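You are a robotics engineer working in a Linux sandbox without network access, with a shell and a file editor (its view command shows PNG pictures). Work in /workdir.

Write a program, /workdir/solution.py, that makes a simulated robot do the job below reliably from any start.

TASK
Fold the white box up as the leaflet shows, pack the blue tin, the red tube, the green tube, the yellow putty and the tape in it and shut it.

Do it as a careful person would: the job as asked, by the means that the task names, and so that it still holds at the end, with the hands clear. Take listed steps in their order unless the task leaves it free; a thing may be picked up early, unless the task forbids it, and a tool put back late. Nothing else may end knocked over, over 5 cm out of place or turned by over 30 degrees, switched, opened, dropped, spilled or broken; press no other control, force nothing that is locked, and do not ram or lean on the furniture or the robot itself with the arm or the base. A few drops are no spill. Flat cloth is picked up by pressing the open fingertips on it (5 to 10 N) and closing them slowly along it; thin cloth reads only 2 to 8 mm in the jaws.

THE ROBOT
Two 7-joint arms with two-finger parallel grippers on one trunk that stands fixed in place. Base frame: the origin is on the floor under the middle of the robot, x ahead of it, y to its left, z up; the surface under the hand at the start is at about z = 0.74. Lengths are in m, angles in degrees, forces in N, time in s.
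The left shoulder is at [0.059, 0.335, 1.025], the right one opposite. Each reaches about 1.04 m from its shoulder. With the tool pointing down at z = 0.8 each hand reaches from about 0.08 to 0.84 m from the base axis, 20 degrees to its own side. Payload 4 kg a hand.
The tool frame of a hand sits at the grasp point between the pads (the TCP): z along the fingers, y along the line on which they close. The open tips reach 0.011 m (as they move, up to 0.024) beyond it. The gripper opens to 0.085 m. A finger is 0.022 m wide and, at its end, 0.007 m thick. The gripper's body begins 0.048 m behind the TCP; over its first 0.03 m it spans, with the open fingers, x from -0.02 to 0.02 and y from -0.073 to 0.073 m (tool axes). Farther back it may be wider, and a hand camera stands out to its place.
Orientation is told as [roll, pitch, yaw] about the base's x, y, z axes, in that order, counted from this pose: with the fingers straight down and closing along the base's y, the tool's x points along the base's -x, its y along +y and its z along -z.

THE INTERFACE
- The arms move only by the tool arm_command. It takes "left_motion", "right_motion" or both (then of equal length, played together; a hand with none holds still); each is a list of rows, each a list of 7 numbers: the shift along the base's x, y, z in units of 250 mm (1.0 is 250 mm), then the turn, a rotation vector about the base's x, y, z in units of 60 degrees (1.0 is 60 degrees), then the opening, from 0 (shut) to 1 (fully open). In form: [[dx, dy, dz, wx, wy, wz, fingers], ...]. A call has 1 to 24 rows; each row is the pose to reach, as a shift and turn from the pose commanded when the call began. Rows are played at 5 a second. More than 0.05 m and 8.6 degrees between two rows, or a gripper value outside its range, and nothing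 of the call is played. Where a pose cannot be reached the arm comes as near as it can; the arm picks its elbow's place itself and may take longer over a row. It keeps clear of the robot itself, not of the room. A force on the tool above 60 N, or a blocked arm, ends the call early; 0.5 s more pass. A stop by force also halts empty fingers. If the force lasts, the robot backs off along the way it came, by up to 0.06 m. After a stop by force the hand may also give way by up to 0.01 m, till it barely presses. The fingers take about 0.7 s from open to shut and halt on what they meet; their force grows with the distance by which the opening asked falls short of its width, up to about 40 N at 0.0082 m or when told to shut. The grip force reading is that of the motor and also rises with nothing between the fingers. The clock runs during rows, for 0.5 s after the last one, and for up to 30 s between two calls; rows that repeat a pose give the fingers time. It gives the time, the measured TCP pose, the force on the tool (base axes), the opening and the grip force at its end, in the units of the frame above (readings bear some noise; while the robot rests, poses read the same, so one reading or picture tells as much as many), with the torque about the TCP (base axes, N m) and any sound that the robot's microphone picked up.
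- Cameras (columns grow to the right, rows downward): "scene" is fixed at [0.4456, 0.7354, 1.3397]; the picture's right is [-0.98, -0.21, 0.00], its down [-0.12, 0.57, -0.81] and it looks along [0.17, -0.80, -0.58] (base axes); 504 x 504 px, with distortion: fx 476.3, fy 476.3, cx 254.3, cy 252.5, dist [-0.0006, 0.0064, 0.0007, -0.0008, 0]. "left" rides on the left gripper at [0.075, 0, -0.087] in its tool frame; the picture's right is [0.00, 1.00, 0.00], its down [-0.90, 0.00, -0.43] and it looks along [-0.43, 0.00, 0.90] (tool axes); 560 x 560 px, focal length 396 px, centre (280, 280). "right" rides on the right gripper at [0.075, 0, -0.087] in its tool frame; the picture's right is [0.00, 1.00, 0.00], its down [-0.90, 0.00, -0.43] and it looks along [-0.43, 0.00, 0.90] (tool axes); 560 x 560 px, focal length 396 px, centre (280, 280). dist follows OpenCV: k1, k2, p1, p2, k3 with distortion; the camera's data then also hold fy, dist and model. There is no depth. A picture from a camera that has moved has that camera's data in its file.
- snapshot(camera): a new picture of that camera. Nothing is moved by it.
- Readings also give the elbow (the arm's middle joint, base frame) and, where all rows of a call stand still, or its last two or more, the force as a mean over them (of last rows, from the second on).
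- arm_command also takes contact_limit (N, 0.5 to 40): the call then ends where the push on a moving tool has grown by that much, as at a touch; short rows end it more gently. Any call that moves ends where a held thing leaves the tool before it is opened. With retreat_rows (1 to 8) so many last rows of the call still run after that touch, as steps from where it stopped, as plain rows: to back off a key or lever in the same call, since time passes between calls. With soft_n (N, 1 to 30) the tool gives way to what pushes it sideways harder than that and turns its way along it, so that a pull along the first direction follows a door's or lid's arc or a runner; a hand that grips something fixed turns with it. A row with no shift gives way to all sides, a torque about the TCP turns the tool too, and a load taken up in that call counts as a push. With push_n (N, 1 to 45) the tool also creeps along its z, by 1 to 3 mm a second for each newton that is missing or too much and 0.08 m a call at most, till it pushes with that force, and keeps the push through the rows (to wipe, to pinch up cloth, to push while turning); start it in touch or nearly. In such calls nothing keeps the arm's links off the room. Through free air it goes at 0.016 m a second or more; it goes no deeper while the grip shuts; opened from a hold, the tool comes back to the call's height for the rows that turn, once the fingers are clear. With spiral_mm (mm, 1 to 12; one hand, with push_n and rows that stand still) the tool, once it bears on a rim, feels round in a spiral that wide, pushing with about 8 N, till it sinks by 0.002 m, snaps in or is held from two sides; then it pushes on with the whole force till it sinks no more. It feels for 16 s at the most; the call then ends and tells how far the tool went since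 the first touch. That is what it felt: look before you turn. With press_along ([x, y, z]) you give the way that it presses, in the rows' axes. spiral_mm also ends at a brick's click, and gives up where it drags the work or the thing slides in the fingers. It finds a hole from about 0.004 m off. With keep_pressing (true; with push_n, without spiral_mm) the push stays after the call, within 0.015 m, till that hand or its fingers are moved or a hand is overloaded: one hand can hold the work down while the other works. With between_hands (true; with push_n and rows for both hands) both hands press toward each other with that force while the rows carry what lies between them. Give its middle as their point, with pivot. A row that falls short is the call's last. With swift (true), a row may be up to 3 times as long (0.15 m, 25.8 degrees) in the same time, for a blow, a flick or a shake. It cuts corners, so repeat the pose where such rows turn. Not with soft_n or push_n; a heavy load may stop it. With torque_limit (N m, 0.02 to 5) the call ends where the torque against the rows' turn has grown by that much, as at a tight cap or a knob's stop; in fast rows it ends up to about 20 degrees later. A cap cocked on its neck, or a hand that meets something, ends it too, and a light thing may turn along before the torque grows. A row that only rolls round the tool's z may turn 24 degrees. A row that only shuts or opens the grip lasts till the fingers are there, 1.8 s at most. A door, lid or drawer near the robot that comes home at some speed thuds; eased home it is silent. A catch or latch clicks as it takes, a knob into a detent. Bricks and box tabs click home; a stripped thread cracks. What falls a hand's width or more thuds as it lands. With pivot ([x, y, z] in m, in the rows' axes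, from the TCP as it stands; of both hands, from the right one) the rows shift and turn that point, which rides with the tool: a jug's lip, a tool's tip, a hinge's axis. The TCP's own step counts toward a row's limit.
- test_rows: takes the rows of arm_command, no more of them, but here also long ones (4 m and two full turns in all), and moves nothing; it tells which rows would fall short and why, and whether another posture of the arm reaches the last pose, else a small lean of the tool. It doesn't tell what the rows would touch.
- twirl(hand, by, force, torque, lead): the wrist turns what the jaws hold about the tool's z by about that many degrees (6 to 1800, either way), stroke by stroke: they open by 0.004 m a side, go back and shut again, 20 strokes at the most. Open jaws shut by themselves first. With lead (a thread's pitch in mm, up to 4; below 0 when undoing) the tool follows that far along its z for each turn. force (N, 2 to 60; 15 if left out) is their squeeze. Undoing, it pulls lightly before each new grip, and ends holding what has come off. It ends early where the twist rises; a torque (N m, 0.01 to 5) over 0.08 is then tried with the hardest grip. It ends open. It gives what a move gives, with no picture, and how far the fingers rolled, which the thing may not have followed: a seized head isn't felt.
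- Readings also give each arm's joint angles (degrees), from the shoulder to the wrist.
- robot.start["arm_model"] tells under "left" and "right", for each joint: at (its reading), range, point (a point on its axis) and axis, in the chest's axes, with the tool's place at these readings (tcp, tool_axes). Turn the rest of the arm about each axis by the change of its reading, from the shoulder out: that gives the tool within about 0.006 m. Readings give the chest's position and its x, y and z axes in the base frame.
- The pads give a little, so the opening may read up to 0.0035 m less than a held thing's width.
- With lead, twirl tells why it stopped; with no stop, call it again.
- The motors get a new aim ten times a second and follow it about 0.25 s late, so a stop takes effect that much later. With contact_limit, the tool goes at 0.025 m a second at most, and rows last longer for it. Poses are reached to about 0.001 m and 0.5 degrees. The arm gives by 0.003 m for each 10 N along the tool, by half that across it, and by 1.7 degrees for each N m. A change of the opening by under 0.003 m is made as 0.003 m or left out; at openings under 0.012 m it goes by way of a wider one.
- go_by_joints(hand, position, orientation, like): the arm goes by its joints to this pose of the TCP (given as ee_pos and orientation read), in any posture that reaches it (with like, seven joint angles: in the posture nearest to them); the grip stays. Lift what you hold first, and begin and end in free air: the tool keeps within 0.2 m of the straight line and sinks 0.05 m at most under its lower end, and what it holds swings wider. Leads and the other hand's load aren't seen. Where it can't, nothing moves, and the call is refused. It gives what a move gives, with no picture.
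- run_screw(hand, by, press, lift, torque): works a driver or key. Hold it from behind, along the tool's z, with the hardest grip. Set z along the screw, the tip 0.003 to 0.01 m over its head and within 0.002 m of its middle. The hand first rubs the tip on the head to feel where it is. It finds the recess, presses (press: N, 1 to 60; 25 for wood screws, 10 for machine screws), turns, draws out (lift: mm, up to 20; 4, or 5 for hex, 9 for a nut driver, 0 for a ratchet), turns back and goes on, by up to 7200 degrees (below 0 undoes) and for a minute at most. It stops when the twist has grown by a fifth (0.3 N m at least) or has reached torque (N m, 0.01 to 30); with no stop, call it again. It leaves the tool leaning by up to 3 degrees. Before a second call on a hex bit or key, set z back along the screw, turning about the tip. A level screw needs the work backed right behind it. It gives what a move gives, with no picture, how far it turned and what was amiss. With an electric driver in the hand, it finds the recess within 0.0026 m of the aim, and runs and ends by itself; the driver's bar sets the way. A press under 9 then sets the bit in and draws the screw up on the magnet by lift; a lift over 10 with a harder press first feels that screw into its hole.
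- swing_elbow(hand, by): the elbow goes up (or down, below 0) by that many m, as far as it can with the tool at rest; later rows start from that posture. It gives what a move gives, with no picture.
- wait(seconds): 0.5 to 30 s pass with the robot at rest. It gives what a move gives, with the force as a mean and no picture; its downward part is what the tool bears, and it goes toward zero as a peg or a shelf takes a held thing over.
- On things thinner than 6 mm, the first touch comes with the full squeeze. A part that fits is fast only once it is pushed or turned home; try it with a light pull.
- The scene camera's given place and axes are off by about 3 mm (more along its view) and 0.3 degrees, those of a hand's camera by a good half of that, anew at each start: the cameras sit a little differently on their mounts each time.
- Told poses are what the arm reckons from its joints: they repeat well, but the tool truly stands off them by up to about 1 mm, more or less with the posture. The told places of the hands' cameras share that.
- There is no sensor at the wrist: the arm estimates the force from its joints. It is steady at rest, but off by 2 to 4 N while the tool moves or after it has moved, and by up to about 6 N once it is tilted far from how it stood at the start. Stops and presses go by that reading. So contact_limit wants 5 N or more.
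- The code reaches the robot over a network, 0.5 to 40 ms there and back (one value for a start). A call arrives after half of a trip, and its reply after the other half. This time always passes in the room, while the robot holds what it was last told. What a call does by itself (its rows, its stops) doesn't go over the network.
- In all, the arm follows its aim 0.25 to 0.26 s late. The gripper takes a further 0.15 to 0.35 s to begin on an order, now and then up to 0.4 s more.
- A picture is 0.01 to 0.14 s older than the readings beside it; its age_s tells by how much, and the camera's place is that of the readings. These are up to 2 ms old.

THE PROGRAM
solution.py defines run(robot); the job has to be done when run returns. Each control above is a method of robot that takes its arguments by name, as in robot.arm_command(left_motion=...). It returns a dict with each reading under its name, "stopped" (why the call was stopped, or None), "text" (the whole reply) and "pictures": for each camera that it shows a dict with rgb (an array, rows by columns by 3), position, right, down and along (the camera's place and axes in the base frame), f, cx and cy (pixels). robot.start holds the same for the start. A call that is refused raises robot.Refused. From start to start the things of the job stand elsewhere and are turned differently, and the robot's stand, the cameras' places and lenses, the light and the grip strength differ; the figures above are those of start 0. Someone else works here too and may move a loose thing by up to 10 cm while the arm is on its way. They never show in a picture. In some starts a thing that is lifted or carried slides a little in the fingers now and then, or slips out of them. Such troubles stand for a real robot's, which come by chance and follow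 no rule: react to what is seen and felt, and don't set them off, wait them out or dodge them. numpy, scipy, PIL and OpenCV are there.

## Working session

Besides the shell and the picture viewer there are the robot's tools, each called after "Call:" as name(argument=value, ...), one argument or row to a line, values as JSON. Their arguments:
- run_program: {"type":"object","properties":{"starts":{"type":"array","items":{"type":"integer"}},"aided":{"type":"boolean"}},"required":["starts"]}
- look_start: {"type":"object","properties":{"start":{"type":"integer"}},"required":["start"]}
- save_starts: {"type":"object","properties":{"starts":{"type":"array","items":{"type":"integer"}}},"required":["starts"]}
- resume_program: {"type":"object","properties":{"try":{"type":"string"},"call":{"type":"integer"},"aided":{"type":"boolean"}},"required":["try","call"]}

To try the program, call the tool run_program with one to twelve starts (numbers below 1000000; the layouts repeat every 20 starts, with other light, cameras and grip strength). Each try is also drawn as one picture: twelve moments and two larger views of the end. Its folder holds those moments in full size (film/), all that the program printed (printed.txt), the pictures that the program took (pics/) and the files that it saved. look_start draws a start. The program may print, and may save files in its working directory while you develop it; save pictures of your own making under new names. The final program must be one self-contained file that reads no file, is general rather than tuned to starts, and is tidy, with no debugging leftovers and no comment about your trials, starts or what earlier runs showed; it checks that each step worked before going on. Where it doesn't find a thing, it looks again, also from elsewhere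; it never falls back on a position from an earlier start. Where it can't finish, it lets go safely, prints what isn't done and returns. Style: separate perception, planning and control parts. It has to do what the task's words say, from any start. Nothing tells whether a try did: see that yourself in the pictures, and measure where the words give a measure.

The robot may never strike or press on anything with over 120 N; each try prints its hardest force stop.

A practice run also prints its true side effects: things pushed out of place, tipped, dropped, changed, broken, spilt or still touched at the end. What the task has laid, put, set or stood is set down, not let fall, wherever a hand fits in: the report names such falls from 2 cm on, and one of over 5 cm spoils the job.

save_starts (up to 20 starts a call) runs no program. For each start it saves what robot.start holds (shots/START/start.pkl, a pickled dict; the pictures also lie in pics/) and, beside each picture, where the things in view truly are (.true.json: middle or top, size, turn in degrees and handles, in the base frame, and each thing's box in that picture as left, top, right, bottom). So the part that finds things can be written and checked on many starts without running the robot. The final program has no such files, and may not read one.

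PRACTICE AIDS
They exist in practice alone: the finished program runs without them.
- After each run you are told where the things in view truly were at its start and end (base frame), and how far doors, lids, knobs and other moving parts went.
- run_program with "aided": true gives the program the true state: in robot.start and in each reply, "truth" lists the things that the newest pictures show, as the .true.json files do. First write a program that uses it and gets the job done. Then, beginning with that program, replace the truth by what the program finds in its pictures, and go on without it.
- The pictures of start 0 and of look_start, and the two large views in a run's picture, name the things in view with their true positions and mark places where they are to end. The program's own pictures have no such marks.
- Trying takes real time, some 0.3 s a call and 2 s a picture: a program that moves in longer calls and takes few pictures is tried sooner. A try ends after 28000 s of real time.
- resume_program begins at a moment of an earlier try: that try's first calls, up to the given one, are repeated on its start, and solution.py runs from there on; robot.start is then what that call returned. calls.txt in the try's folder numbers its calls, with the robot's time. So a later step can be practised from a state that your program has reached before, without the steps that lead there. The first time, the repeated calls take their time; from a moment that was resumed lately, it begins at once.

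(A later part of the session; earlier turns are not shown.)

```bash
cd /workdir && ls runs | tail -15 && cat tmp/fin.py && cat tmp/ev.py && grep -c go_by_joints runs/072*/calls.txt; diff <(cat src/[0-5]*.py) solution.py && echo same; wc solution.py
```

```text
071_start315
071_start316
071_start319
071_start320
071_start323
071_start325
071_start328
072_start341
072_start344
072_start346
072_start351
072_start352
072_start353
072_start357
072_start358
import glob, sys, cv2, numpy as np
ims=[]
for d in sorted(glob.glob('runs/%s*'%sys.argv[1])):
    fs=sorted(glob.glob(d+'/pics/*.png'),key=lambda f:int(f.split('/')[-1].split('_')[0]))
    im=cv2.imread(fs[-3]).astype(np.float32)[20:400,90:470]
    im=np.clip(im*(170/np.percentile(im,75)),0,255).astype(np.uint8); im=cv2.resize(im,(350,350))
    cv2.putText(im,d[-3:],(5,25),0,.8,(0,0,255),2); ims.append(im)
ims+=[ims[0]*0]*(-len(ims)%4)
cv2.imwrite('tmp/m.png',np.vstack([np.hstack(ims[i:i+4]) for i in range(0,len(ims),4)]))
import glob, cv2, numpy as np
rows=[]
for s,k in ((302,51),(315,9),(316,45),(316,57),(319,39)):
    fs=[f for f in sorted(glob.glob('runs/071_start%d/pics/*.png'%s),key=lambda f:int(f.split('/')[-1].split('_')[0])) if not f.split('/')[-1].startswith('000')]
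    ims=[]
    for j in (k-1,k,k+1,k+2,k+4,k+5):
        im=cv2.imread(fs[j]).astype(np.float32); im=cv2.resize(np.clip(im*(170/np.percentile(im,75)),0,255).astype(np.uint8),(260,260))
        cv2.putText(im,'%d %s'%(s,fs[j].split('/')[-1][:-4]),(5,20),0,.55,(0,0,255),2); ims.append(im)
    rows.append(np.hstack(ims))
cv2.imwrite('tmp/m.png',np.vstack(rows))
runs/072_start341/calls.txt:10
runs/072_start344/calls.txt:4
runs/072_start346/calls.txt:6
runs/072_start351/calls.txt:4
runs/072_start352/calls.txt:4
runs/072_start353/calls.txt:4
runs/072_start357/calls.txt:4
runs/072_start358/calls.txt:4
same
 1954 10840 89410 solution.py
```

```bash
cd /workdir && python3 tmp/fin.py 072; ls -la tmp/m.png
```

```text
-rw-r--r-- 1 agent agent 1536237 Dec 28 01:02 tmp/m.png
```

View /workdir/tmp/m.png

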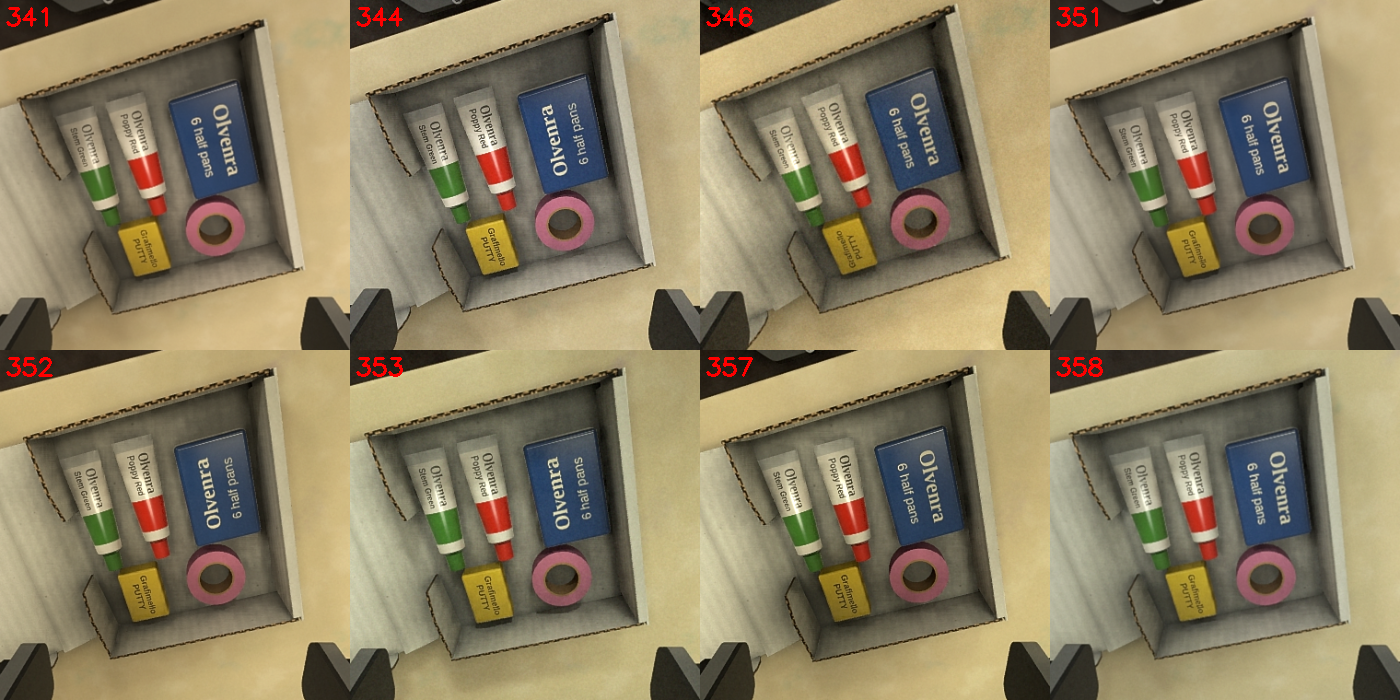

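```bash
cd /workdir && ls runs/072_start346; cat runs/072_start346/printed.txt; cut -c1-170 runs/072_start346/calls.txt | head -150
```

```text
calls.txt
film
film.png
pics
printed.txt
solution.py
The box is folded, packed and shut.
1 1.7 s go_by_joints
2 4.1 s go_by_joints
3 4.8 s arm_command
4 5.7 s swing_elbow
5 6.5 s swing_elbow
6 7.5 s wait
7 7.5 s snapshot
8 7.6 s snapshot
9 12.8 s arm_command
10 13.6 s swing_elbow
11 14.4 s swing_elbow
12 15.4 s wait
13 15.4 s snapshot
14 15.5 s snapshot
15 23.7 s arm_command
16 25.3 s swing_elbow
17 26.4 s swing_elbow
18 27.5 s wait
19 27.5 s snapshot
20 27.5 s snapshot
21 36.0 s go_by_joints
22 44.6 s go_by_joints
23 46.4 s arm_command
24 47.2 s swing_elbow
25 48.0 s swing_elbow
26 49.0 s wait
27 49.0 s snapshot
28 49.1 s snapshot
29 55.6 s arm_command
30 56.5 s swing_elbow
31 58.4 s arm_command
32 59.2 s swing_elbow
33 60.3 s arm_command
34 60.3 s snapshot
35 61.1 s arm_command
36 61.9 s swing_elbow
37 63.0 s arm_command
38 64.7 s arm_command
39 66.5 s arm_command
40 67.6 s arm_command
41 69.7 s arm_command
42 71.4 s arm_command
43 72.9 s arm_command
44 74.6 s arm_command
45 76.3 s arm_command
46 76.3 s snapshot
47 79.2 s arm_command
48 80.0 s swing_elbow
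49 80.8 s swing_elbow
50 82.5 s arm_command
51 83.6 s arm_command
52 85.3 s arm_command
53 86.2 s arm_command
54 87.0 s arm_command
55 90.1 s arm_command
56 91.0 s arm_command
57 93.0 s arm_command
58 94.9 s arm_command
59 96.4 s arm_command
60 97.2 s swing_elbow
61 98.0 s swing_elbow
62 99.0 s wait
63 99.0 s snapshot
64 99.1 s snapshot
65 102.2 s arm_command
66 103.0 s swing_elbow
67 103.8 s swing_elbow
68 104.5 s arm_command
69 105.3 s swing_elbow
70 107.1 s arm_command
71 108.6 s arm_command
72 110.0 s arm_command
73 110.8 s swing_elbow
74 111.7 s arm_command
75 112.5 s swing_elbow
76 113.2 s arm_command
77 114.0 s swing_elbow
78 117.2 s arm_command
79 120.1 s arm_command
80 125.6 s wait
81 127.7 s arm_command
82 129.8 s arm_command
83 131.8 s arm_command
84 132.6 s swing_elbow
85 134.5 s arm_command
86 135.6 s arm_command
87 137.3 s arm_command
88 138.1 s swing_elbow
89 138.9 s swing_elbow
90 139.9 s wait
91 139.9 s snapshot
92 140.0 s snapshot
93 143.8 s arm_command
94 144.6 s swing_elbow
95 145.4 s swing_elbow
96 146.3 s arm_command
97 147.1 s swing_elbow
98 148.0 s arm_command
99 148.8 s swing_elbow
100 149.5 s arm_command
101 150.9 s swing_elbow
102 152.8 s arm_command
103 154.3 s arm_command
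104 155.0 s arm_command
105 158.7 s arm_command
106 162.4 s arm_command
107 170.9 s wait
108 173.4 s arm_command
109 176.1 s arm_command
110 177.1 s arm_command
111 179.5 s arm_command
112 180.8 s arm_command
113 182.5 s arm_command
114 183.3 s swing_elbow
115 184.1 s swing_elbow
116 185.1 s wait
117 185.1 s snapshot
118 185.1 s snapshot
119 188.5 s arm_command
120 189.3 s swing_elbow
121 190.1 s swing_elbow
122 190.8 s arm_command
123 191.6 s swing_elbow
124 192.3 s arm_command
125 193.2 s swing_elbow
126 194.0 s arm_command
127 195.3 s swing_elbow
128 197.0 s arm_command
129 198.5 s arm_command
130 202.2 s arm_command
131 205.7 s arm_command
132 214.2 s wait
133 216.5 s arm_command
134 219.2 s arm_command
135 220.2 s arm_command
136 222.5 s arm_command
137 223.7 s arm_command
138 226.1 s arm_command
139 226.9 s swing_elbow
140 227.7 s swing_elbow
141 228.7 s wait
142 228.7 s snapshot
143 228.7 s snapshot
144 231.8 s arm_command
145 232.6 s swing_elbow
146 233.4 s swing_elbow
147 235.8 s arm_command
148 236.7 s arm_command
149 238.4 s arm_command
150 239.4 s arm_command
```

```bash
cd /workdir && cat src/50_job.py
```

```text
# ======================================================================================
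# The job.  It is written for a lid that lies to the robot's right; else it is mirrored.
# ======================================================================================

OVER, OVER_LID, LOOKING = 75.0, 170.0, 260.0
HOLD_FORCE = 24.0


class Bench:
    """What is known of the table, the ways to find it out, and the small moves over it."""

    def __init__(self, robot):
        self.arms = Arms(robot)
        self.eyes = Eyes(self.arms)
        self.box = None
        self.edge = None
        self.ground = None
        self.things = {}

    @property
    def flat_stand(self):
        return Box(self.edge + 92, 15, 180)

    @property
    def tray_stand(self):
        return Box(max(self.edge + 108, 378), 85, 180)

    def lift(self, z=OVER, hands=HANDS):
        aim = self.arms.aim
        low = [hand for hand in hands if aim[hand].z < z - 1]
        if any(aim[hand].z < OVER for hand in low):
            self.arms.move(STEADY, **{hand: reaching(hand, aim[hand].raised(min(z, max(aim[hand].z, OVER))), 712)
                                      for hand in low})
        if low and z > OVER:
            self.arms.move(**{hand: reaching(hand, aim[hand].raised(z)) for hand in low})

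    def hover(self, z=OVER, **poses):
        """Up to height z, then across to over the poses.  The elbows are kept up, clear of the joints' ends."""
        self.lift(min(z, OVER_LID), list(poses))
        self.arms.move(**{hand: reaching(hand, pose.raised(z)) for hand, pose in poses.items()})
        for hand in poses:
            self.arms.raise_elbow(hand)

    def lean_over_edge(self, hand, pose, z):
        """Leans a hand toward the robot in stages, with the elbow kept up and so away from the trunk."""
        for share in (0.3, 0.7, 1.0):
            self.hover(z, **{hand: pose._replace(lean_x=pose.lean_x * share)})

    def hold(self, hand, u, v, lean):
        pose = self.box.pose(u, v, 0, AWAY[hand], lean)
        self.hover(**{hand: pose})
        self.arms.press(hand, pose, HOLD_FORCE)

    def regroup(self, station):
        """Takes both arms, whatever their posture, to a station."""
        for hand in HANDS:
            self.arms.untwist(hand, station.pose(hand))

    def views_from(self, station):
        self.hover(station.z, **{hand: station.pose(hand) for hand in HANDS})
        return self.eyes.views()

    def views_of_box(self, folds=None, turned=False):
        self.hover(LOOKING, **viewpoints(self.box.folded(folds or {}), turned))
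        return self.eyes.views()

    def survey(self):
        """Finds the table's edge, the blank, the things and the free ground, and the cameras' errors."""
        self.regroup(STATIONS[0])
        views = []
        for count, station in enumerate(STATIONS, 1):
            views += self.views_from(station)
            if count < 2:
                continue
            self.box, _, share = fit_box(views, rough_box(views, Box(500, 0, 0), range(0, 360, 5)))
            edge = table_edge(views[2::4] + views[3::4])
            if share > 0.4 and edge and all(find_thing(views, name) for name in THINGS):
                break
        else:
            raise Trouble('the blank, the edge of the table or one of the things is not to be seen')
        if abs(wrapped(self.box.yaw)) < 90:
            self.arms.mirror()
            self.box = Box(self.box.x, -self.box.y, 180 - self.box.yaw)
            views = [view.mirrored() for view in views]
        views += self.views_of_box(turned=True)
        self.regroup(STATIONS[1])
        views += self.views_of_box()
        self.box, self.eyes.mounts, _ = fit_box(views, self.box, HANDS)
        views = [view.remounted(self.eyes.mounts[view.camera]) for view in views]
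        self.edge = self.eyes.edge = table_edge([view for view in views if view.axes[1, 0] < 0])
        self.things = {name: find_thing(views, name) or self.search(name) for name in THINGS}
        self.ground = taken_ground(views, self.box, self.things.values())

    def look(self, folds=None):
        """Finds the box anew, with as much of the new folds as it shows, and any loose thing in sight."""
        for station in STATIONS:
            views = self.views_of_box(folds)
            box = find_box(views, self.box, folds or {})
            if box:
                self.box = box
                for name, thing in self.things.items():
                    self.things[name] = thing.flat and find_thing(views, name, thing.z) or thing
                return
            self.box = rough_box(views + self.views_from(station), self.box, range(90, 270, 5))
        raise Trouble('the box is not to be seen')

    def look_after_knock(self, folds=None):
        """As look, but the open lid may have been pressed lower."""
        back = self.box.folds['back wall']
        if 8 < back < 40:
            self.box, folds = self.box.folded({'back wall': 8}), {'back wall': 32} | (folds or {})
        self.look(folds)

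    def make_way(self, hand):
        """Takes the other hand to its own side."""
        aside = Pose(self.edge + 110, -470 * SIDE[hand], OVER_LID, -AWAY[hand], opening=FULL_OPENING)
        if self.arms.aim[OTHER[hand]] != aside:
            self.hover(OVER_LID, **{OTHER[hand]: aside})

    def views_round(self, x, y):
        hand = 'left' if y > 0 else 'right'
        self.make_way(hand)
        views = []
        for pose in viewpoints_round(hand, x, y):
            self.hover(OVER_LID, **{hand: pose})
            views.append(self.eyes.view(hand))
        return views

    def search(self, name):
        """Looks for a thing round the box, then all over the table."""
        views = []
        for station in [None] + STATIONS:
            views += self.views_from(station) if station else self.views_of_box()
            thing = find_thing(views[-2:], name) or find_fallen(views, name, self.box)
            if thing:
                return thing
        raise Trouble(f'the {name} is not to be seen')

    def examine(self, name):
        """Looks at a thing from three sides to learn how it lies; if it is not there, searches for it."""
        for _ in range(3):
            last = self.things[name]
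            views = self.views_round(*last.handle[:2])
            thing = find_fallen(views, name, self.box) or find_thing(views, name)
            self.things[name] = thing or self.search(name)
            if thing and thing.distance(last) < 45:
                return

    def let_go(self):
        """Sets down what a hand holds, and takes the hands off the work."""
        arms, hand = self.arms, self.arms.carrying
        arms.carrying = None
        if hand and arms.width(hand) > arms.aim[hand].opening + 5:
            arms.feel(hand, arms.aim[hand].raised(4), 8)
        arms.move(SLOW, **{hand: [pose.opened(min(arms.width(hand) + 12, FULL_OPENING))] * 3
                           for hand, pose in arms.aim.items()})
        for hand in HANDS:
            with suppress(Trouble):
                self.lift(LOOKING, [hand])

    def start_afresh(self, folds=None):
        self.let_go()
        self.regroup(STATIONS[1])
        self.look_after_knock(folds)


class Carrying(Bench):
    """Picking and placing."""

    def __init__(self, robot):
        super().__init__(robot)
        self.not_set_down = set()

    @property
    def zone(self):
        return work_zone(self.box, self.flat_stand, self.tray_stand)

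    def relief_round(self, name):
        return Relief(self.ground, self.box, [thing for thing in self.things.values() if thing.name != name])

    def parking_plan(self, name):
        thing, relief = self.things[name], self.relief_round(name)
        places = parking_places(thing, relief, self.zone, self.edge)
        turns = (0, 90, 180, 270) if name == 'yellow putty' else (0, 180)
        return plan_carry(thing, places, turns, True, relief) if thing.flat else plan_righting(thing, places, relief)

    def packing_plan(self, name):
        return plan_packing(self.things[name], self.relief_round(name), self.box) if self.things[name].flat else None

    def look_closely(self, hand, pose, name):
        """Finds a thing from over the pose; if glare or a wall hides part of it, from other sides."""
        self.arms.move(**{hand: [reaching(hand, pose.raised(100).opened(FULL_OPENING))] * 2})
        thing = find_thing([self.eyes.view(hand)], name, self.things[name].z)
        if thing:
            self.things[name] = thing
        else:
            self.examine(name)

    def approach(self, name, planner):
        """Gives a plan that holds for the thing as it is seen from close by, or None."""
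        for _ in range(5):
            carry = planner(name)
            if not carry:
                return None
            hand, pose = carry.hand, carry.start.opened(FULL_OPENING)
            self.make_way(hand)
            self.hover(OVER_LID, **{hand: pose})
            if not carry.thing.flat:
                return carry
            self.look_closely(hand, pose, name)
            carry = refined(carry, self.things[name])
            if carry:
                self.make_way(hand)
                return carry
        raise Trouble(f'the {name} does not stay where it was seen')

    def pick(self, carry):
        arms, hand = self.arms, carry.hand
        pose, width = widened(carry.start, carry.gap), carry.start.opening
        backs = ((arms.aim[hand].z - pose.z) / -pose.axes[2, 2], 60, 28)
        above = [reaching(hand, pose.shifted(-pose.axes[:, 2] * back), 712) for back in backs]
        arms.move(**{hand: above})
        if arms.feel(hand, pose, 10) > 4:
            raise Trouble(f'the fingers did not get past the {carry.thing.name}')
        arms.jaws(hand, width - 12)
        if abs(arms.width(hand) - width) > 6:
            raise Trouble(f'the {carry.thing.name} is not in the jaws')
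        arms.carrying = hand
        self.not_set_down.add(carry.thing.name)

    def set_down(self, carry):
        arms, hand, name = self.arms, carry.hand, carry.thing.name
        width, squeeze = arms.width(hand), arms.aim[hand].opening
        path = [pose.opened(squeeze) for pose in carry_path(carry, self.relief_round(name), self.box)]
        arms.move(STEADY, **{hand: path[0]})
        arms.move(25.0, **{hand: path})
        if arms.width(hand) < width - 5:
            raise Trouble(f'the {name} slipped out')
        short = arms.feel(hand, carry.end.shifted(-UP * 0.5).opened(squeeze), 8)
        arms.carrying = None
        arms.jaws(hand, min(arms.width(hand) + 6, FULL_OPENING))
        self.not_set_down.discard(name)
        self.things[name] = carry.goal._replace(z=carry.goal.z + (short if short > 9 else 0.0))
        self.lift(OVER, [hand])

    def carry(self, name, planner):
        """Tries to take a thing where the planner wants it, and sees where it is then.  False if it cannot be taken."""
        carry = self.approach(name, planner)
        if not carry:
            return False
        hand = carry.hand
        try:
            self.pick(carry)
            self.set_down(carry)
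        except Trouble:
            taken = bool(self.arms.carrying)
            self.things[name] = Thing(name, *self.arms.aim[hand][:2], 0.0)
            self.start_afresh()
            self.examine(name)
            return taken or self.things[name].distance(carry.thing) > 10
        self.look_closely(hand, Pose(*carry.end[:4]), name)
        return True

    def rake(self, name):
        """Draws a thing into the open, with the shut fingers bearing on it.  False if it cannot."""
        arms, thing = self.arms, self.things[name]
        plan = plan_rake(thing, self.relief_round(name))
        if not plan:
            return False
        hand, start, end = plan
        self.make_way(hand)
        self.hover(OVER_LID, **{hand: start})
        arms.move(**{hand: start.shifted(UP * 15)})
        arms.feel(hand, start.raised(max(start.z - 15, 8)), 6)
        arms.move(SLOW, **{hand: [pose.raised(arms.aim[hand].z - 2) for pose in (start, end, end)]})
        self.things[name] = Thing(name, end.x, end.y, 0.0)
        self.look_after_knock()
        self.examine(name)
        return True

    def clear_zone(self):
        """Moves the things out of the way that lie where the box is to be folded."""
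        for _ in range(4 * len(THINGS)):
            zone = self.zone
            names = [name for name, thing in self.things.items() if lies_in(thing, zone)]
            if not any(self.carry(name, self.parking_plan) for name in names):
                return


class Folding(Carrying):
    """The folds."""

    def slide_to_edge(self):
        """Slides the blank until its near side overhangs the table's edge."""
        stand = self.flat_stand
        for _ in range(9):
            self.clear_zone()
            box = self.box
            goal = Box(stand.x, np.clip(box.y, stand.y - 8, stand.y + 8), stand.yaw)
            if abs(box.y - stand.y) < 22 and all(abs(box.point(0, v)[0] - goal.x) < 7 for v in (-100, 200)):
                return
            stage, plan = plan_slide(box, goal)
            self.hover(**{hand: path[0] for hand, (_, path) in plan.items()})
            for hand, (surface, path) in plan.items():
                self.arms.press(hand, path[0], 8 if surface else 4, surface)
            self.arms.move(STEADY, **{hand: [pose.raised(self.arms.aim[hand].z) for pose in path]
                                      for hand, (_, path) in plan.items()})
            self.arms.move(SLOW, **{hand: self.arms.aim[hand].shifted(stage.way(0 if surface else -4, 0) + UP * 4)
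                                    for hand, (surface, _) in plan.items()})
            self.box = stage
            self.look()
        raise Trouble('the blank does not come to the edge of the table')

    def crease(self, box, hand, name, place, depth, posture, top, dwell, first=0.0, floor=1.5, back=70.0):
        """Pushes a panel round its crease to the top angle, holds it there and lets it come back."""
        arms = self.arms
        posture = box.pose(0, 0, 0, *posture)
        path = fold_path(box, name, place, posture, depth, first, top, floor)
        start = outside(box, name, path[0])
        if floor < 0:
            self.lean_over_edge(hand, start, OVER)
        else:
            self.hover(**{hand: start})
        arms.move(STEADY, **{hand: [start, start] + path + [path[-1]] * 2})
        arms.wait(dwell)
        arms.move(STEADY, **{hand: fold_path(box, name, place, posture, depth, top, back, floor)})
        self.lift(hands=[hand])

    def tip_up(self, holder, hold, lifter, grip, name, angle):
        """Holds a flap down and lifts the rest of the blank by its overhanging edge."""
        box, arms = self.box, self.arms
        posture = box.pose(0, 0, 0, AWAY[lifter], lean_under(box))
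        path = tip_path(box, name, grip, posture, steps(-2, angle, 3))
        start = path[0].shifted(box.way(14, 0))
        self.hover(**{holder: hold, lifter: start._replace(lean_x=0.0)})
< truncated lines 336-343 >
...-1], holder: [arms.aim[holder].raised(z) for z in eased]})
        arms.move(STEADY, **{lifter: start, holder: arms.aim[holder].shifted(UP * 15)})

    def scoop(self, box, hand, name, end, depth, top):
        """Pushes a low edge up and round with the pad of the leaning hand's outer finger.  Gives the path."""
        outward = PANELS[name].outward
        posture = box.pose(0, 0, 0, AWAY[hand], (0, 33 * outward[1]), 44)
        path = fold_path(box, name, PANELS[name].hinge, posture, depth, 0, top, end=end, scoop=True)
        start = path[0].shifted(box.way(*outward) * 12)
        self.hover(**{hand: start})
        self.arms.move(STEADY, **{hand: [start, start] + path + path[-1:]})
        return path

    # ---- A flat edge gives the fingers no hold: these steps bend four creases so that the edges stand off the table.

    def loosen_wing(self):
        self.slide_to_edge()
        self.hover(left=self.box.pose(130, 45, 0, 180), right=self.box.pose(-10, 225, 0, -180, (-25, 12)))
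        self.hold('right', -10, 225, (-25, 12))
        self.crease(self.box, 'left', 'near wing', (77.1, 198), 9, (180, (20, 0)), 62, 5, first=-8, floor=-40, back=10)
        self.hover(left=self.box.pose(130, 45, 0, 180, (15, 0)))

    def loosen_far_side(self):
        self.slide_to_edge()
        self.tip_up('right', self.box.pose(-98, 126, 0, -180, (2, 0), FULL_OPENING), 'left', 45, 'far side', 58)

    def loosen_flap(self):
        self.slide_to_edge()
        self.tip_up('right', self.box.pose(0, 277, 0, -180, (-10, 0)), 'left', 45, 'flap', 55)

    def loosen_inner_wall(self):
        self.slide_to_edge()
        self.tip_up('left', self.box.pose(0, -141, 0, 180, (-10, 0)), 'right', 30, 'inner wall', 58)

    # ---- the leaflet's steps

    def fold_sides(self):
        self.slide_to_edge()
        self.hover(left=self.box.pose(-12, -50, 0, 180, (-22, -12)), right=self.box.pose(130, 120, 0, -180))
        self.hold('left', -12, -50, (-22, -12))
        self.crease(self.box, 'right', 'near side', (81.2, 10), 10, (-180, lean_under(self.box)), 147, 30,
                    first=-8, floor=-40)
        self.hover(left=self.box.pose(5, -40, 0, 180, (0, -22)), right=self.box.pose(40, 120, 0, -180, (0, 15)))
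        self.hold('left', 5, -40, (0, -22))
        self.crease(self.box, 'right', 'far side', (-81.2, 40), 10, (-180, (-6, 18)), 147, 30)

    def sweep_ear(self, hand, name, sign, lean, first=-12, top=145):
        place = sign * 96, np.sign(lean) * 72.7
        self.crease(self.box, hand, name, place, 16, (AWAY[hand], (-2, lean)), top, 8, first)

    def fold_ears(self):
        self.hover(left=self.box.pose(5, -40, 0, 180, (0, -22)), right=self.box.pose(-100, 160, 0, -180))
        self.hold('left', 5, -40, (0, -22))
        for side, sign in (('far', -1), ('near', 1)):
            self.sweep_ear('right', side + ' back ear', sign, 5)
        self.hover(left=self.box.pose(0, -120, 0, 180, (-10, -8)), right=self.box.pose(0, 30, 0, -180, (-5, 33)))
        self.hold('right', 0, 30, (-5, 33))
        for side, sign in (('far', -1), ('near', 1)):
            self.sweep_ear('left', side + ' front ear', sign, -3)

    def roll_front(self):
        """Raises the front wall and bends its top and the inner wall over."""
        box, arms = self.box, self.arms
        self.hover(left=box.pose(0, -180, 0, 180, (0, -33), 44), right=box.pose(0, 30, 0, -180, (-5, 33)))
        self.hold('right', 0, 30, (-5, 33))
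        self.scoop(box, 'left', 'front wall', 'inner wall', 14, 40)
        stations = [(30, 40, -33, 40), (60, 45, -33, 30), (80, 50, -30, 24), (80, 70, -25, 20), (82, 95, -20, 0),
                    (84, 120, -10, 0), (84, 140, 0, 0), (84, 155, 5, 0)]
        for pair in zip(stations, stations[1:]):
            arms.move(STEADY, left=roll_path(box, pair, 11))
        arms.wait(5)
        way_back = [stations[-1], (80, 120, -10, 0), (70, 100, -15, 0), (55, 80, -20, 0)]
        arms.move(STEADY, left=roll_path(box, way_back, 11))
        self.lift(115, ['left'])

    def tuck_front(self):
        """Pinches the inner wall down against the front wall."""
        box, arms = self.box, self.arms
        rise = [behind_front(box, front) for front in steps(40, 90)]
        start = rise[0].shifted(box.way(0, -16))
        self.hover(115, left=start, right=box.pose(0, 30, 0, -180, (-5, 33)))
        self.hold('right', 0, 30, (-5, 33))
        arms.move(STEADY, left=[start] + rise + rise[-1:])
        stations = [(92, -8, -33), (110, -14, -20), (130, -20, -5), (160, -22, 0), (178, -22, 0)]
        arms.move(3.0, left=tuck_path(box, stations[:1], 15))
        for pair in zip(stations, stations[1:]):
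            path = tuck_path(box, pair, 15)
            arms.move(STEADY, left=path + path[-1:])
        arms.wait(1)
        if arms.width('left') > 13:
            raise Trouble('the inner wall did not go down')
        self.seat_tabs()

    def seat_tabs(self):
        """Presses on the wall's top, pinches the tabs over their slots and lets them drop in, until they click.

        If the tabs drag too hard for the pinch to close, the press is eased while it closes.
        """
        box, arms = self.box, self.arms
        pinch = arms.aim['left'].opened(0)
        loose = pinch.opened(12.5).shifted(box.way(0, 1.5) + UP * 2)
        way = [box.pose(30, 45, 0, -180), box.pose(52, -20, 0, -180, (14, 0)), box.pose(52, -70, 0, -180, (20, -2))]
        try:
            for pose in way:
                self.hover(right=pose)
            arms.heard = ''
            arms.move(SLOW, left=[loose] * 4)
            for z in (38, 37, 36, 35):
                arms.move(3.0, right=[way[-1].raised(z)] * 2)
                for eased in (z, 48, 51, 54):
                    arms.move(3.0, left=[pinch] * 4, right=way[-1].raised(eased))
                    if arms.width('left') < 9.5:
                        break
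                arms.move(3.0, right=[way[-1].raised(z)] * 2)
                arms.move(SLOW, left=[loose] * 4)
                if 'click' in arms.heard:
                    break
        finally:
            self.hover(right=way[1])
            self.hover(right=box.pose(0, 160, 0, -180))
            arms.jaws('left', 70)

    @property
    def tray_in_place(self):
        return all(np.linalg.norm(self.box.point(0, v) - self.tray_stand.point(0, v)) < 20 for v in (-70, 200))

    def shift_tray(self):
        """Takes the tray by its front wall to where the hands have room all round the lid."""
        arms, goal = self.arms, self.tray_stand
        self.make_way('left')
        grip = self.box.pose(-42, -72.8, 24, 180, (-22, 0), 25)
        self.hover(left=grip)
        arms.move(STEADY, left=[grip] + [grip.opened(0)] * 3)
        arms.move(STEADY, left=goal.pose(-42, -72.8, 24, 180, (-22, 0), 0))
        arms.jaws('left', 25)
        self.box = Box(goal.x, goal.y, goal.yaw, self.box.folds)
        self.look()
        if not self.tray_in_place:
            raise Trouble('the tray did not come along')

    def square_back_ears(self):
        """An ear that has sprung back jams the back wall.  The sides now bear a firmer fold of the ears."""
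        for side, sign in (('far', -1), ('near', 1)):
            self.hover(left=self.box.pose(-20 * sign, 10, 0, 180, (-6 * sign, -22)),
                       right=self.box.pose(45 * sign, 130, 0, -180))
            self.hold('left', -20 * sign, 10, (-6 * sign, -22))
            self.sweep_ear('right', side + ' back ear', sign, 13, 65, 153)

    def fold_back(self):
        self.square_back_ears()
        self.hover(left=self.box.pose(0, 10, 0, 180, (0, -22)), right=self.box.pose(0, 320, 0, -180, (0, 33), 44))
        self.hold('left', 0, 10, (0, -22))
        path = self.scoop(self.box, 'right', 'back wall', 'flap', 18, 103)
        way_back = path[:len(path) // 3:-3]
        self.arms.move(STEADY, right=way_back + [way_back[-1].shifted(self.box.way(0, 40))])
        self.lift(hands=['left'])

    def fold_lid_flaps(self):
        """Presses the lid back down to the table and folds its wings and its flap."""
        box, arms = self.box, self.arms
        hold = box.pose(0, 138, 0, 180, (-3, -24))
        path = [hold.at(box.folded({'back wall': back, 'lid': 0}).point(0, 140, 'lid') + UP * 6)
                for back in steps(75, 0)]
        self.hover(left=path[0])
        arms.move(STEADY, left=path)
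        arms.press('left', hold, HOLD_FORCE)
        box = box.folded({'back wall': 0, 'lid': 0})
        self.crease(box, 'right', 'near wing', (77.1, 210), 9, (-180, (0, 9)), 148, 15)
        self.crease(box, 'right', 'far wing', (-77.1, 225), 9, (-180, (-4, 18)), 143, 15)
        way = self.scoop(box, 'right', 'flap', 'flap', 10, 105)
        arms.move(STEADY, right=way[:len(way) // 3:-1])
        self.hover(right=box.pose(0, 340, 0, -180, (0, 20)))
        arms.move(STEADY, left=path[::-1] + [box.pose(0, 45, z, 180, (0, 10)) for z in (60, 6)])

    def shut_lid(self):
        box, arms = self.box, self.arms
        stop = against(box, 'front wall', 0, -105, box.pose(0, 0, 0, 270, (0, -35)))
        stations = [(12, 0, 122, 38), (50, 0, 120, 35), (90, 0, 105, 32), (90, 15, 90, 30), (90, 32, 70, 28),
                    (90, 45, 58, 28), (90, 60, 55, 26)]
        path = [behind_lid(box, *row) for row in between(stations, 5)]
        ready = {'left': stop.shifted(box.way(0, -20)), 'right': path[0].shifted(box.way(0, 60))}
        self.hover(OVER_LID, **ready)
        arms.move(**ready)
        arms.move(STEADY, left=stop, right=path[0])
        arms.move(STEADY, right=path)
        arms.move(STEADY, right=[pad_at(path[-1].opened(opening), box.way(0, -1), path[-1].tip)
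                                 for opening in steps(0, 68, 5)] + [astride_hinge(box, 61)] * 2)
        start, away = on_flap(box, 64, 36, 22), stop.shifted(box.way(0, -45))
        arms.move(STEADY, left=[away, away.raised(start.z + 10), start.shifted(UP * 10), start])
        arms.move(STEADY, right=[astride_hinge(box, 65)] * 2)
        arms.move(SLOW, left=[on_flap(box, 65, flap, 22) for flap in (*steps(40, 108), 108)])
        for lid, flap in ((70, 107), (74, 105), (78, 102)):
            arms.move(SLOW, left=[on_flap(box, lid, flap, 22)] * 2, right=[astride_hinge(box, lid)] * 2)
        arms.move(SLOW, left=arms.aim['left'].shifted(box.way(0, -20) + UP * 10))
        for lid in (84, 88, 90):
            arms.move(SLOW, right=[astride_hinge(box, lid)] * 2)
        arms.move(STEADY, right=arms.aim['right'].shifted(box.way(0, 6) + UP * 4))


class Packing(Folding):
    """Filling the tray."""

    def pack(self, name):
        """Puts a thing in its place.  One that has fallen into the box is taken up again and set down, if it can be."""
        for _ in range(10):
            if not self.tray_in_place:
                self.shift_tray()
            if clear_of_lid(self.things[name], self.box) and name not in self.not_set_down:
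                return
            if not (self.carry(name, self.packing_plan) or self.carry(name, self.parking_plan) or self.rake(name)):
                break
        self.not_set_down.discard(name)
        if not lies_in_box(self.things[name], self.box):
            raise Trouble(f'the {name} is not in the box')

    def check_packing(self):
        for fits in (clear_of_lid, clear_of_lid, lies_in_box, lies_in_box):
            self.look()
            if not self.tray_in_place:
                self.shift_tray()
            views = self.views_round(self.box.x, self.box.y)
            self.things = {name: find_fallen(views, name, self.box) or thing for name, thing in self.things.items()}
            astray = [name for name, thing in self.things.items() if not fits(thing, self.box)]
            if not astray:
                return
            for name in astray:
                self.pack(name)
        raise Trouble('the things do not stay in the box')


class Stage(NamedTuple):
    """A step, the angles at which it leaves the creases, how far short they may be, and the folds it hides."""
    title: str
    action: Callable
    folds: dict = {}
    slack: float = 15.0
    hidden: tuple = ()


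class Job(Packing):
    """The steps in their order, each one checked and, if need be, done again."""

    def attempt(self, stage):
        for _ in range(3):
            try:
                stage.action()
                if stage.folds:
                    self.look(stage.folds)
                short = [name for name, angle in stage.folds.items()
                         if self.box.folds[name] < angle - stage.slack and name not in stage.hidden]
                if not short:
                    return
                trouble = Trouble('not folded far enough: ' + ', '.join(short))
            except Trouble as error:
                trouble = error
                self.start_afresh(stage.folds)
        raise trouble

    def stages(self):
        sides = ['near side', 'far side']
        front_ears, back_ears = ['near front ear', 'far front ear'], ['near back ear', 'far back ear']
        front = ['front wall', 'wall top', 'inner wall']
        return [
            Stage('bend the near wing', self.loosen_wing, {'near wing': 34}),
            Stage('bend the far side', self.loosen_far_side, {'far side': 23, 'far wing': 22}),
            Stage('bend the flap', self.loosen_flap, {'flap': 17}, 10),
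            Stage('bend the inner wall', self.loosen_inner_wall, {'inner wall': 17}, 10),
            Stage('fold the sides up', self.fold_sides,
                  dict.fromkeys(sides, 86) | dict.fromkeys(front_ears + back_ears, -6)),
            Stage('fold the ears in', self.fold_ears, dict.fromkeys(sides + front_ears + back_ears, 83), 25),
            Stage('raise the front wall', self.roll_front, dict(zip(front, (50, 24, 67))), 20),
            Stage('tuck the front wall in', self.tuck_front, dict.fromkeys(front + sides + front_ears, 90), 10),
            Stage('make room for the tray', self.clear_zone),
            Stage('move the tray', self.shift_tray),
            Stage('fold the back wall', self.fold_back, dict.fromkeys(back_ears, 89) | {'back wall': 35}),
            Stage('fold the wings and the flap', self.fold_lid_flaps,
                  {'back wall': 32, 'near wing': 88, 'far wing': 87, 'flap': 54}),
            *(Stage(f'pack the {name}', partial(self.pack, name)) for name in THINGS),
            Stage('see that all is packed', self.check_packing),
            Stage('shut the lid', self.shut_lid, {'back wall': 88, 'lid': 92, 'flap': 88}, 7, ('flap',)),
        ]


def run(robot):
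    job = Job(robot)
    to_do = job.stages()
    try:
        job.survey()
        while to_do:
            job.attempt(to_do[0])
            del to_do[0]
    except Exception as trouble:
        with suppress(Trouble):
            job.let_go()
        print(f'Stopped: {trouble}.  Not done:', ', '.join(stage.title for stage in to_do))
    else:
        print('The box is folded, packed and shut.')
```

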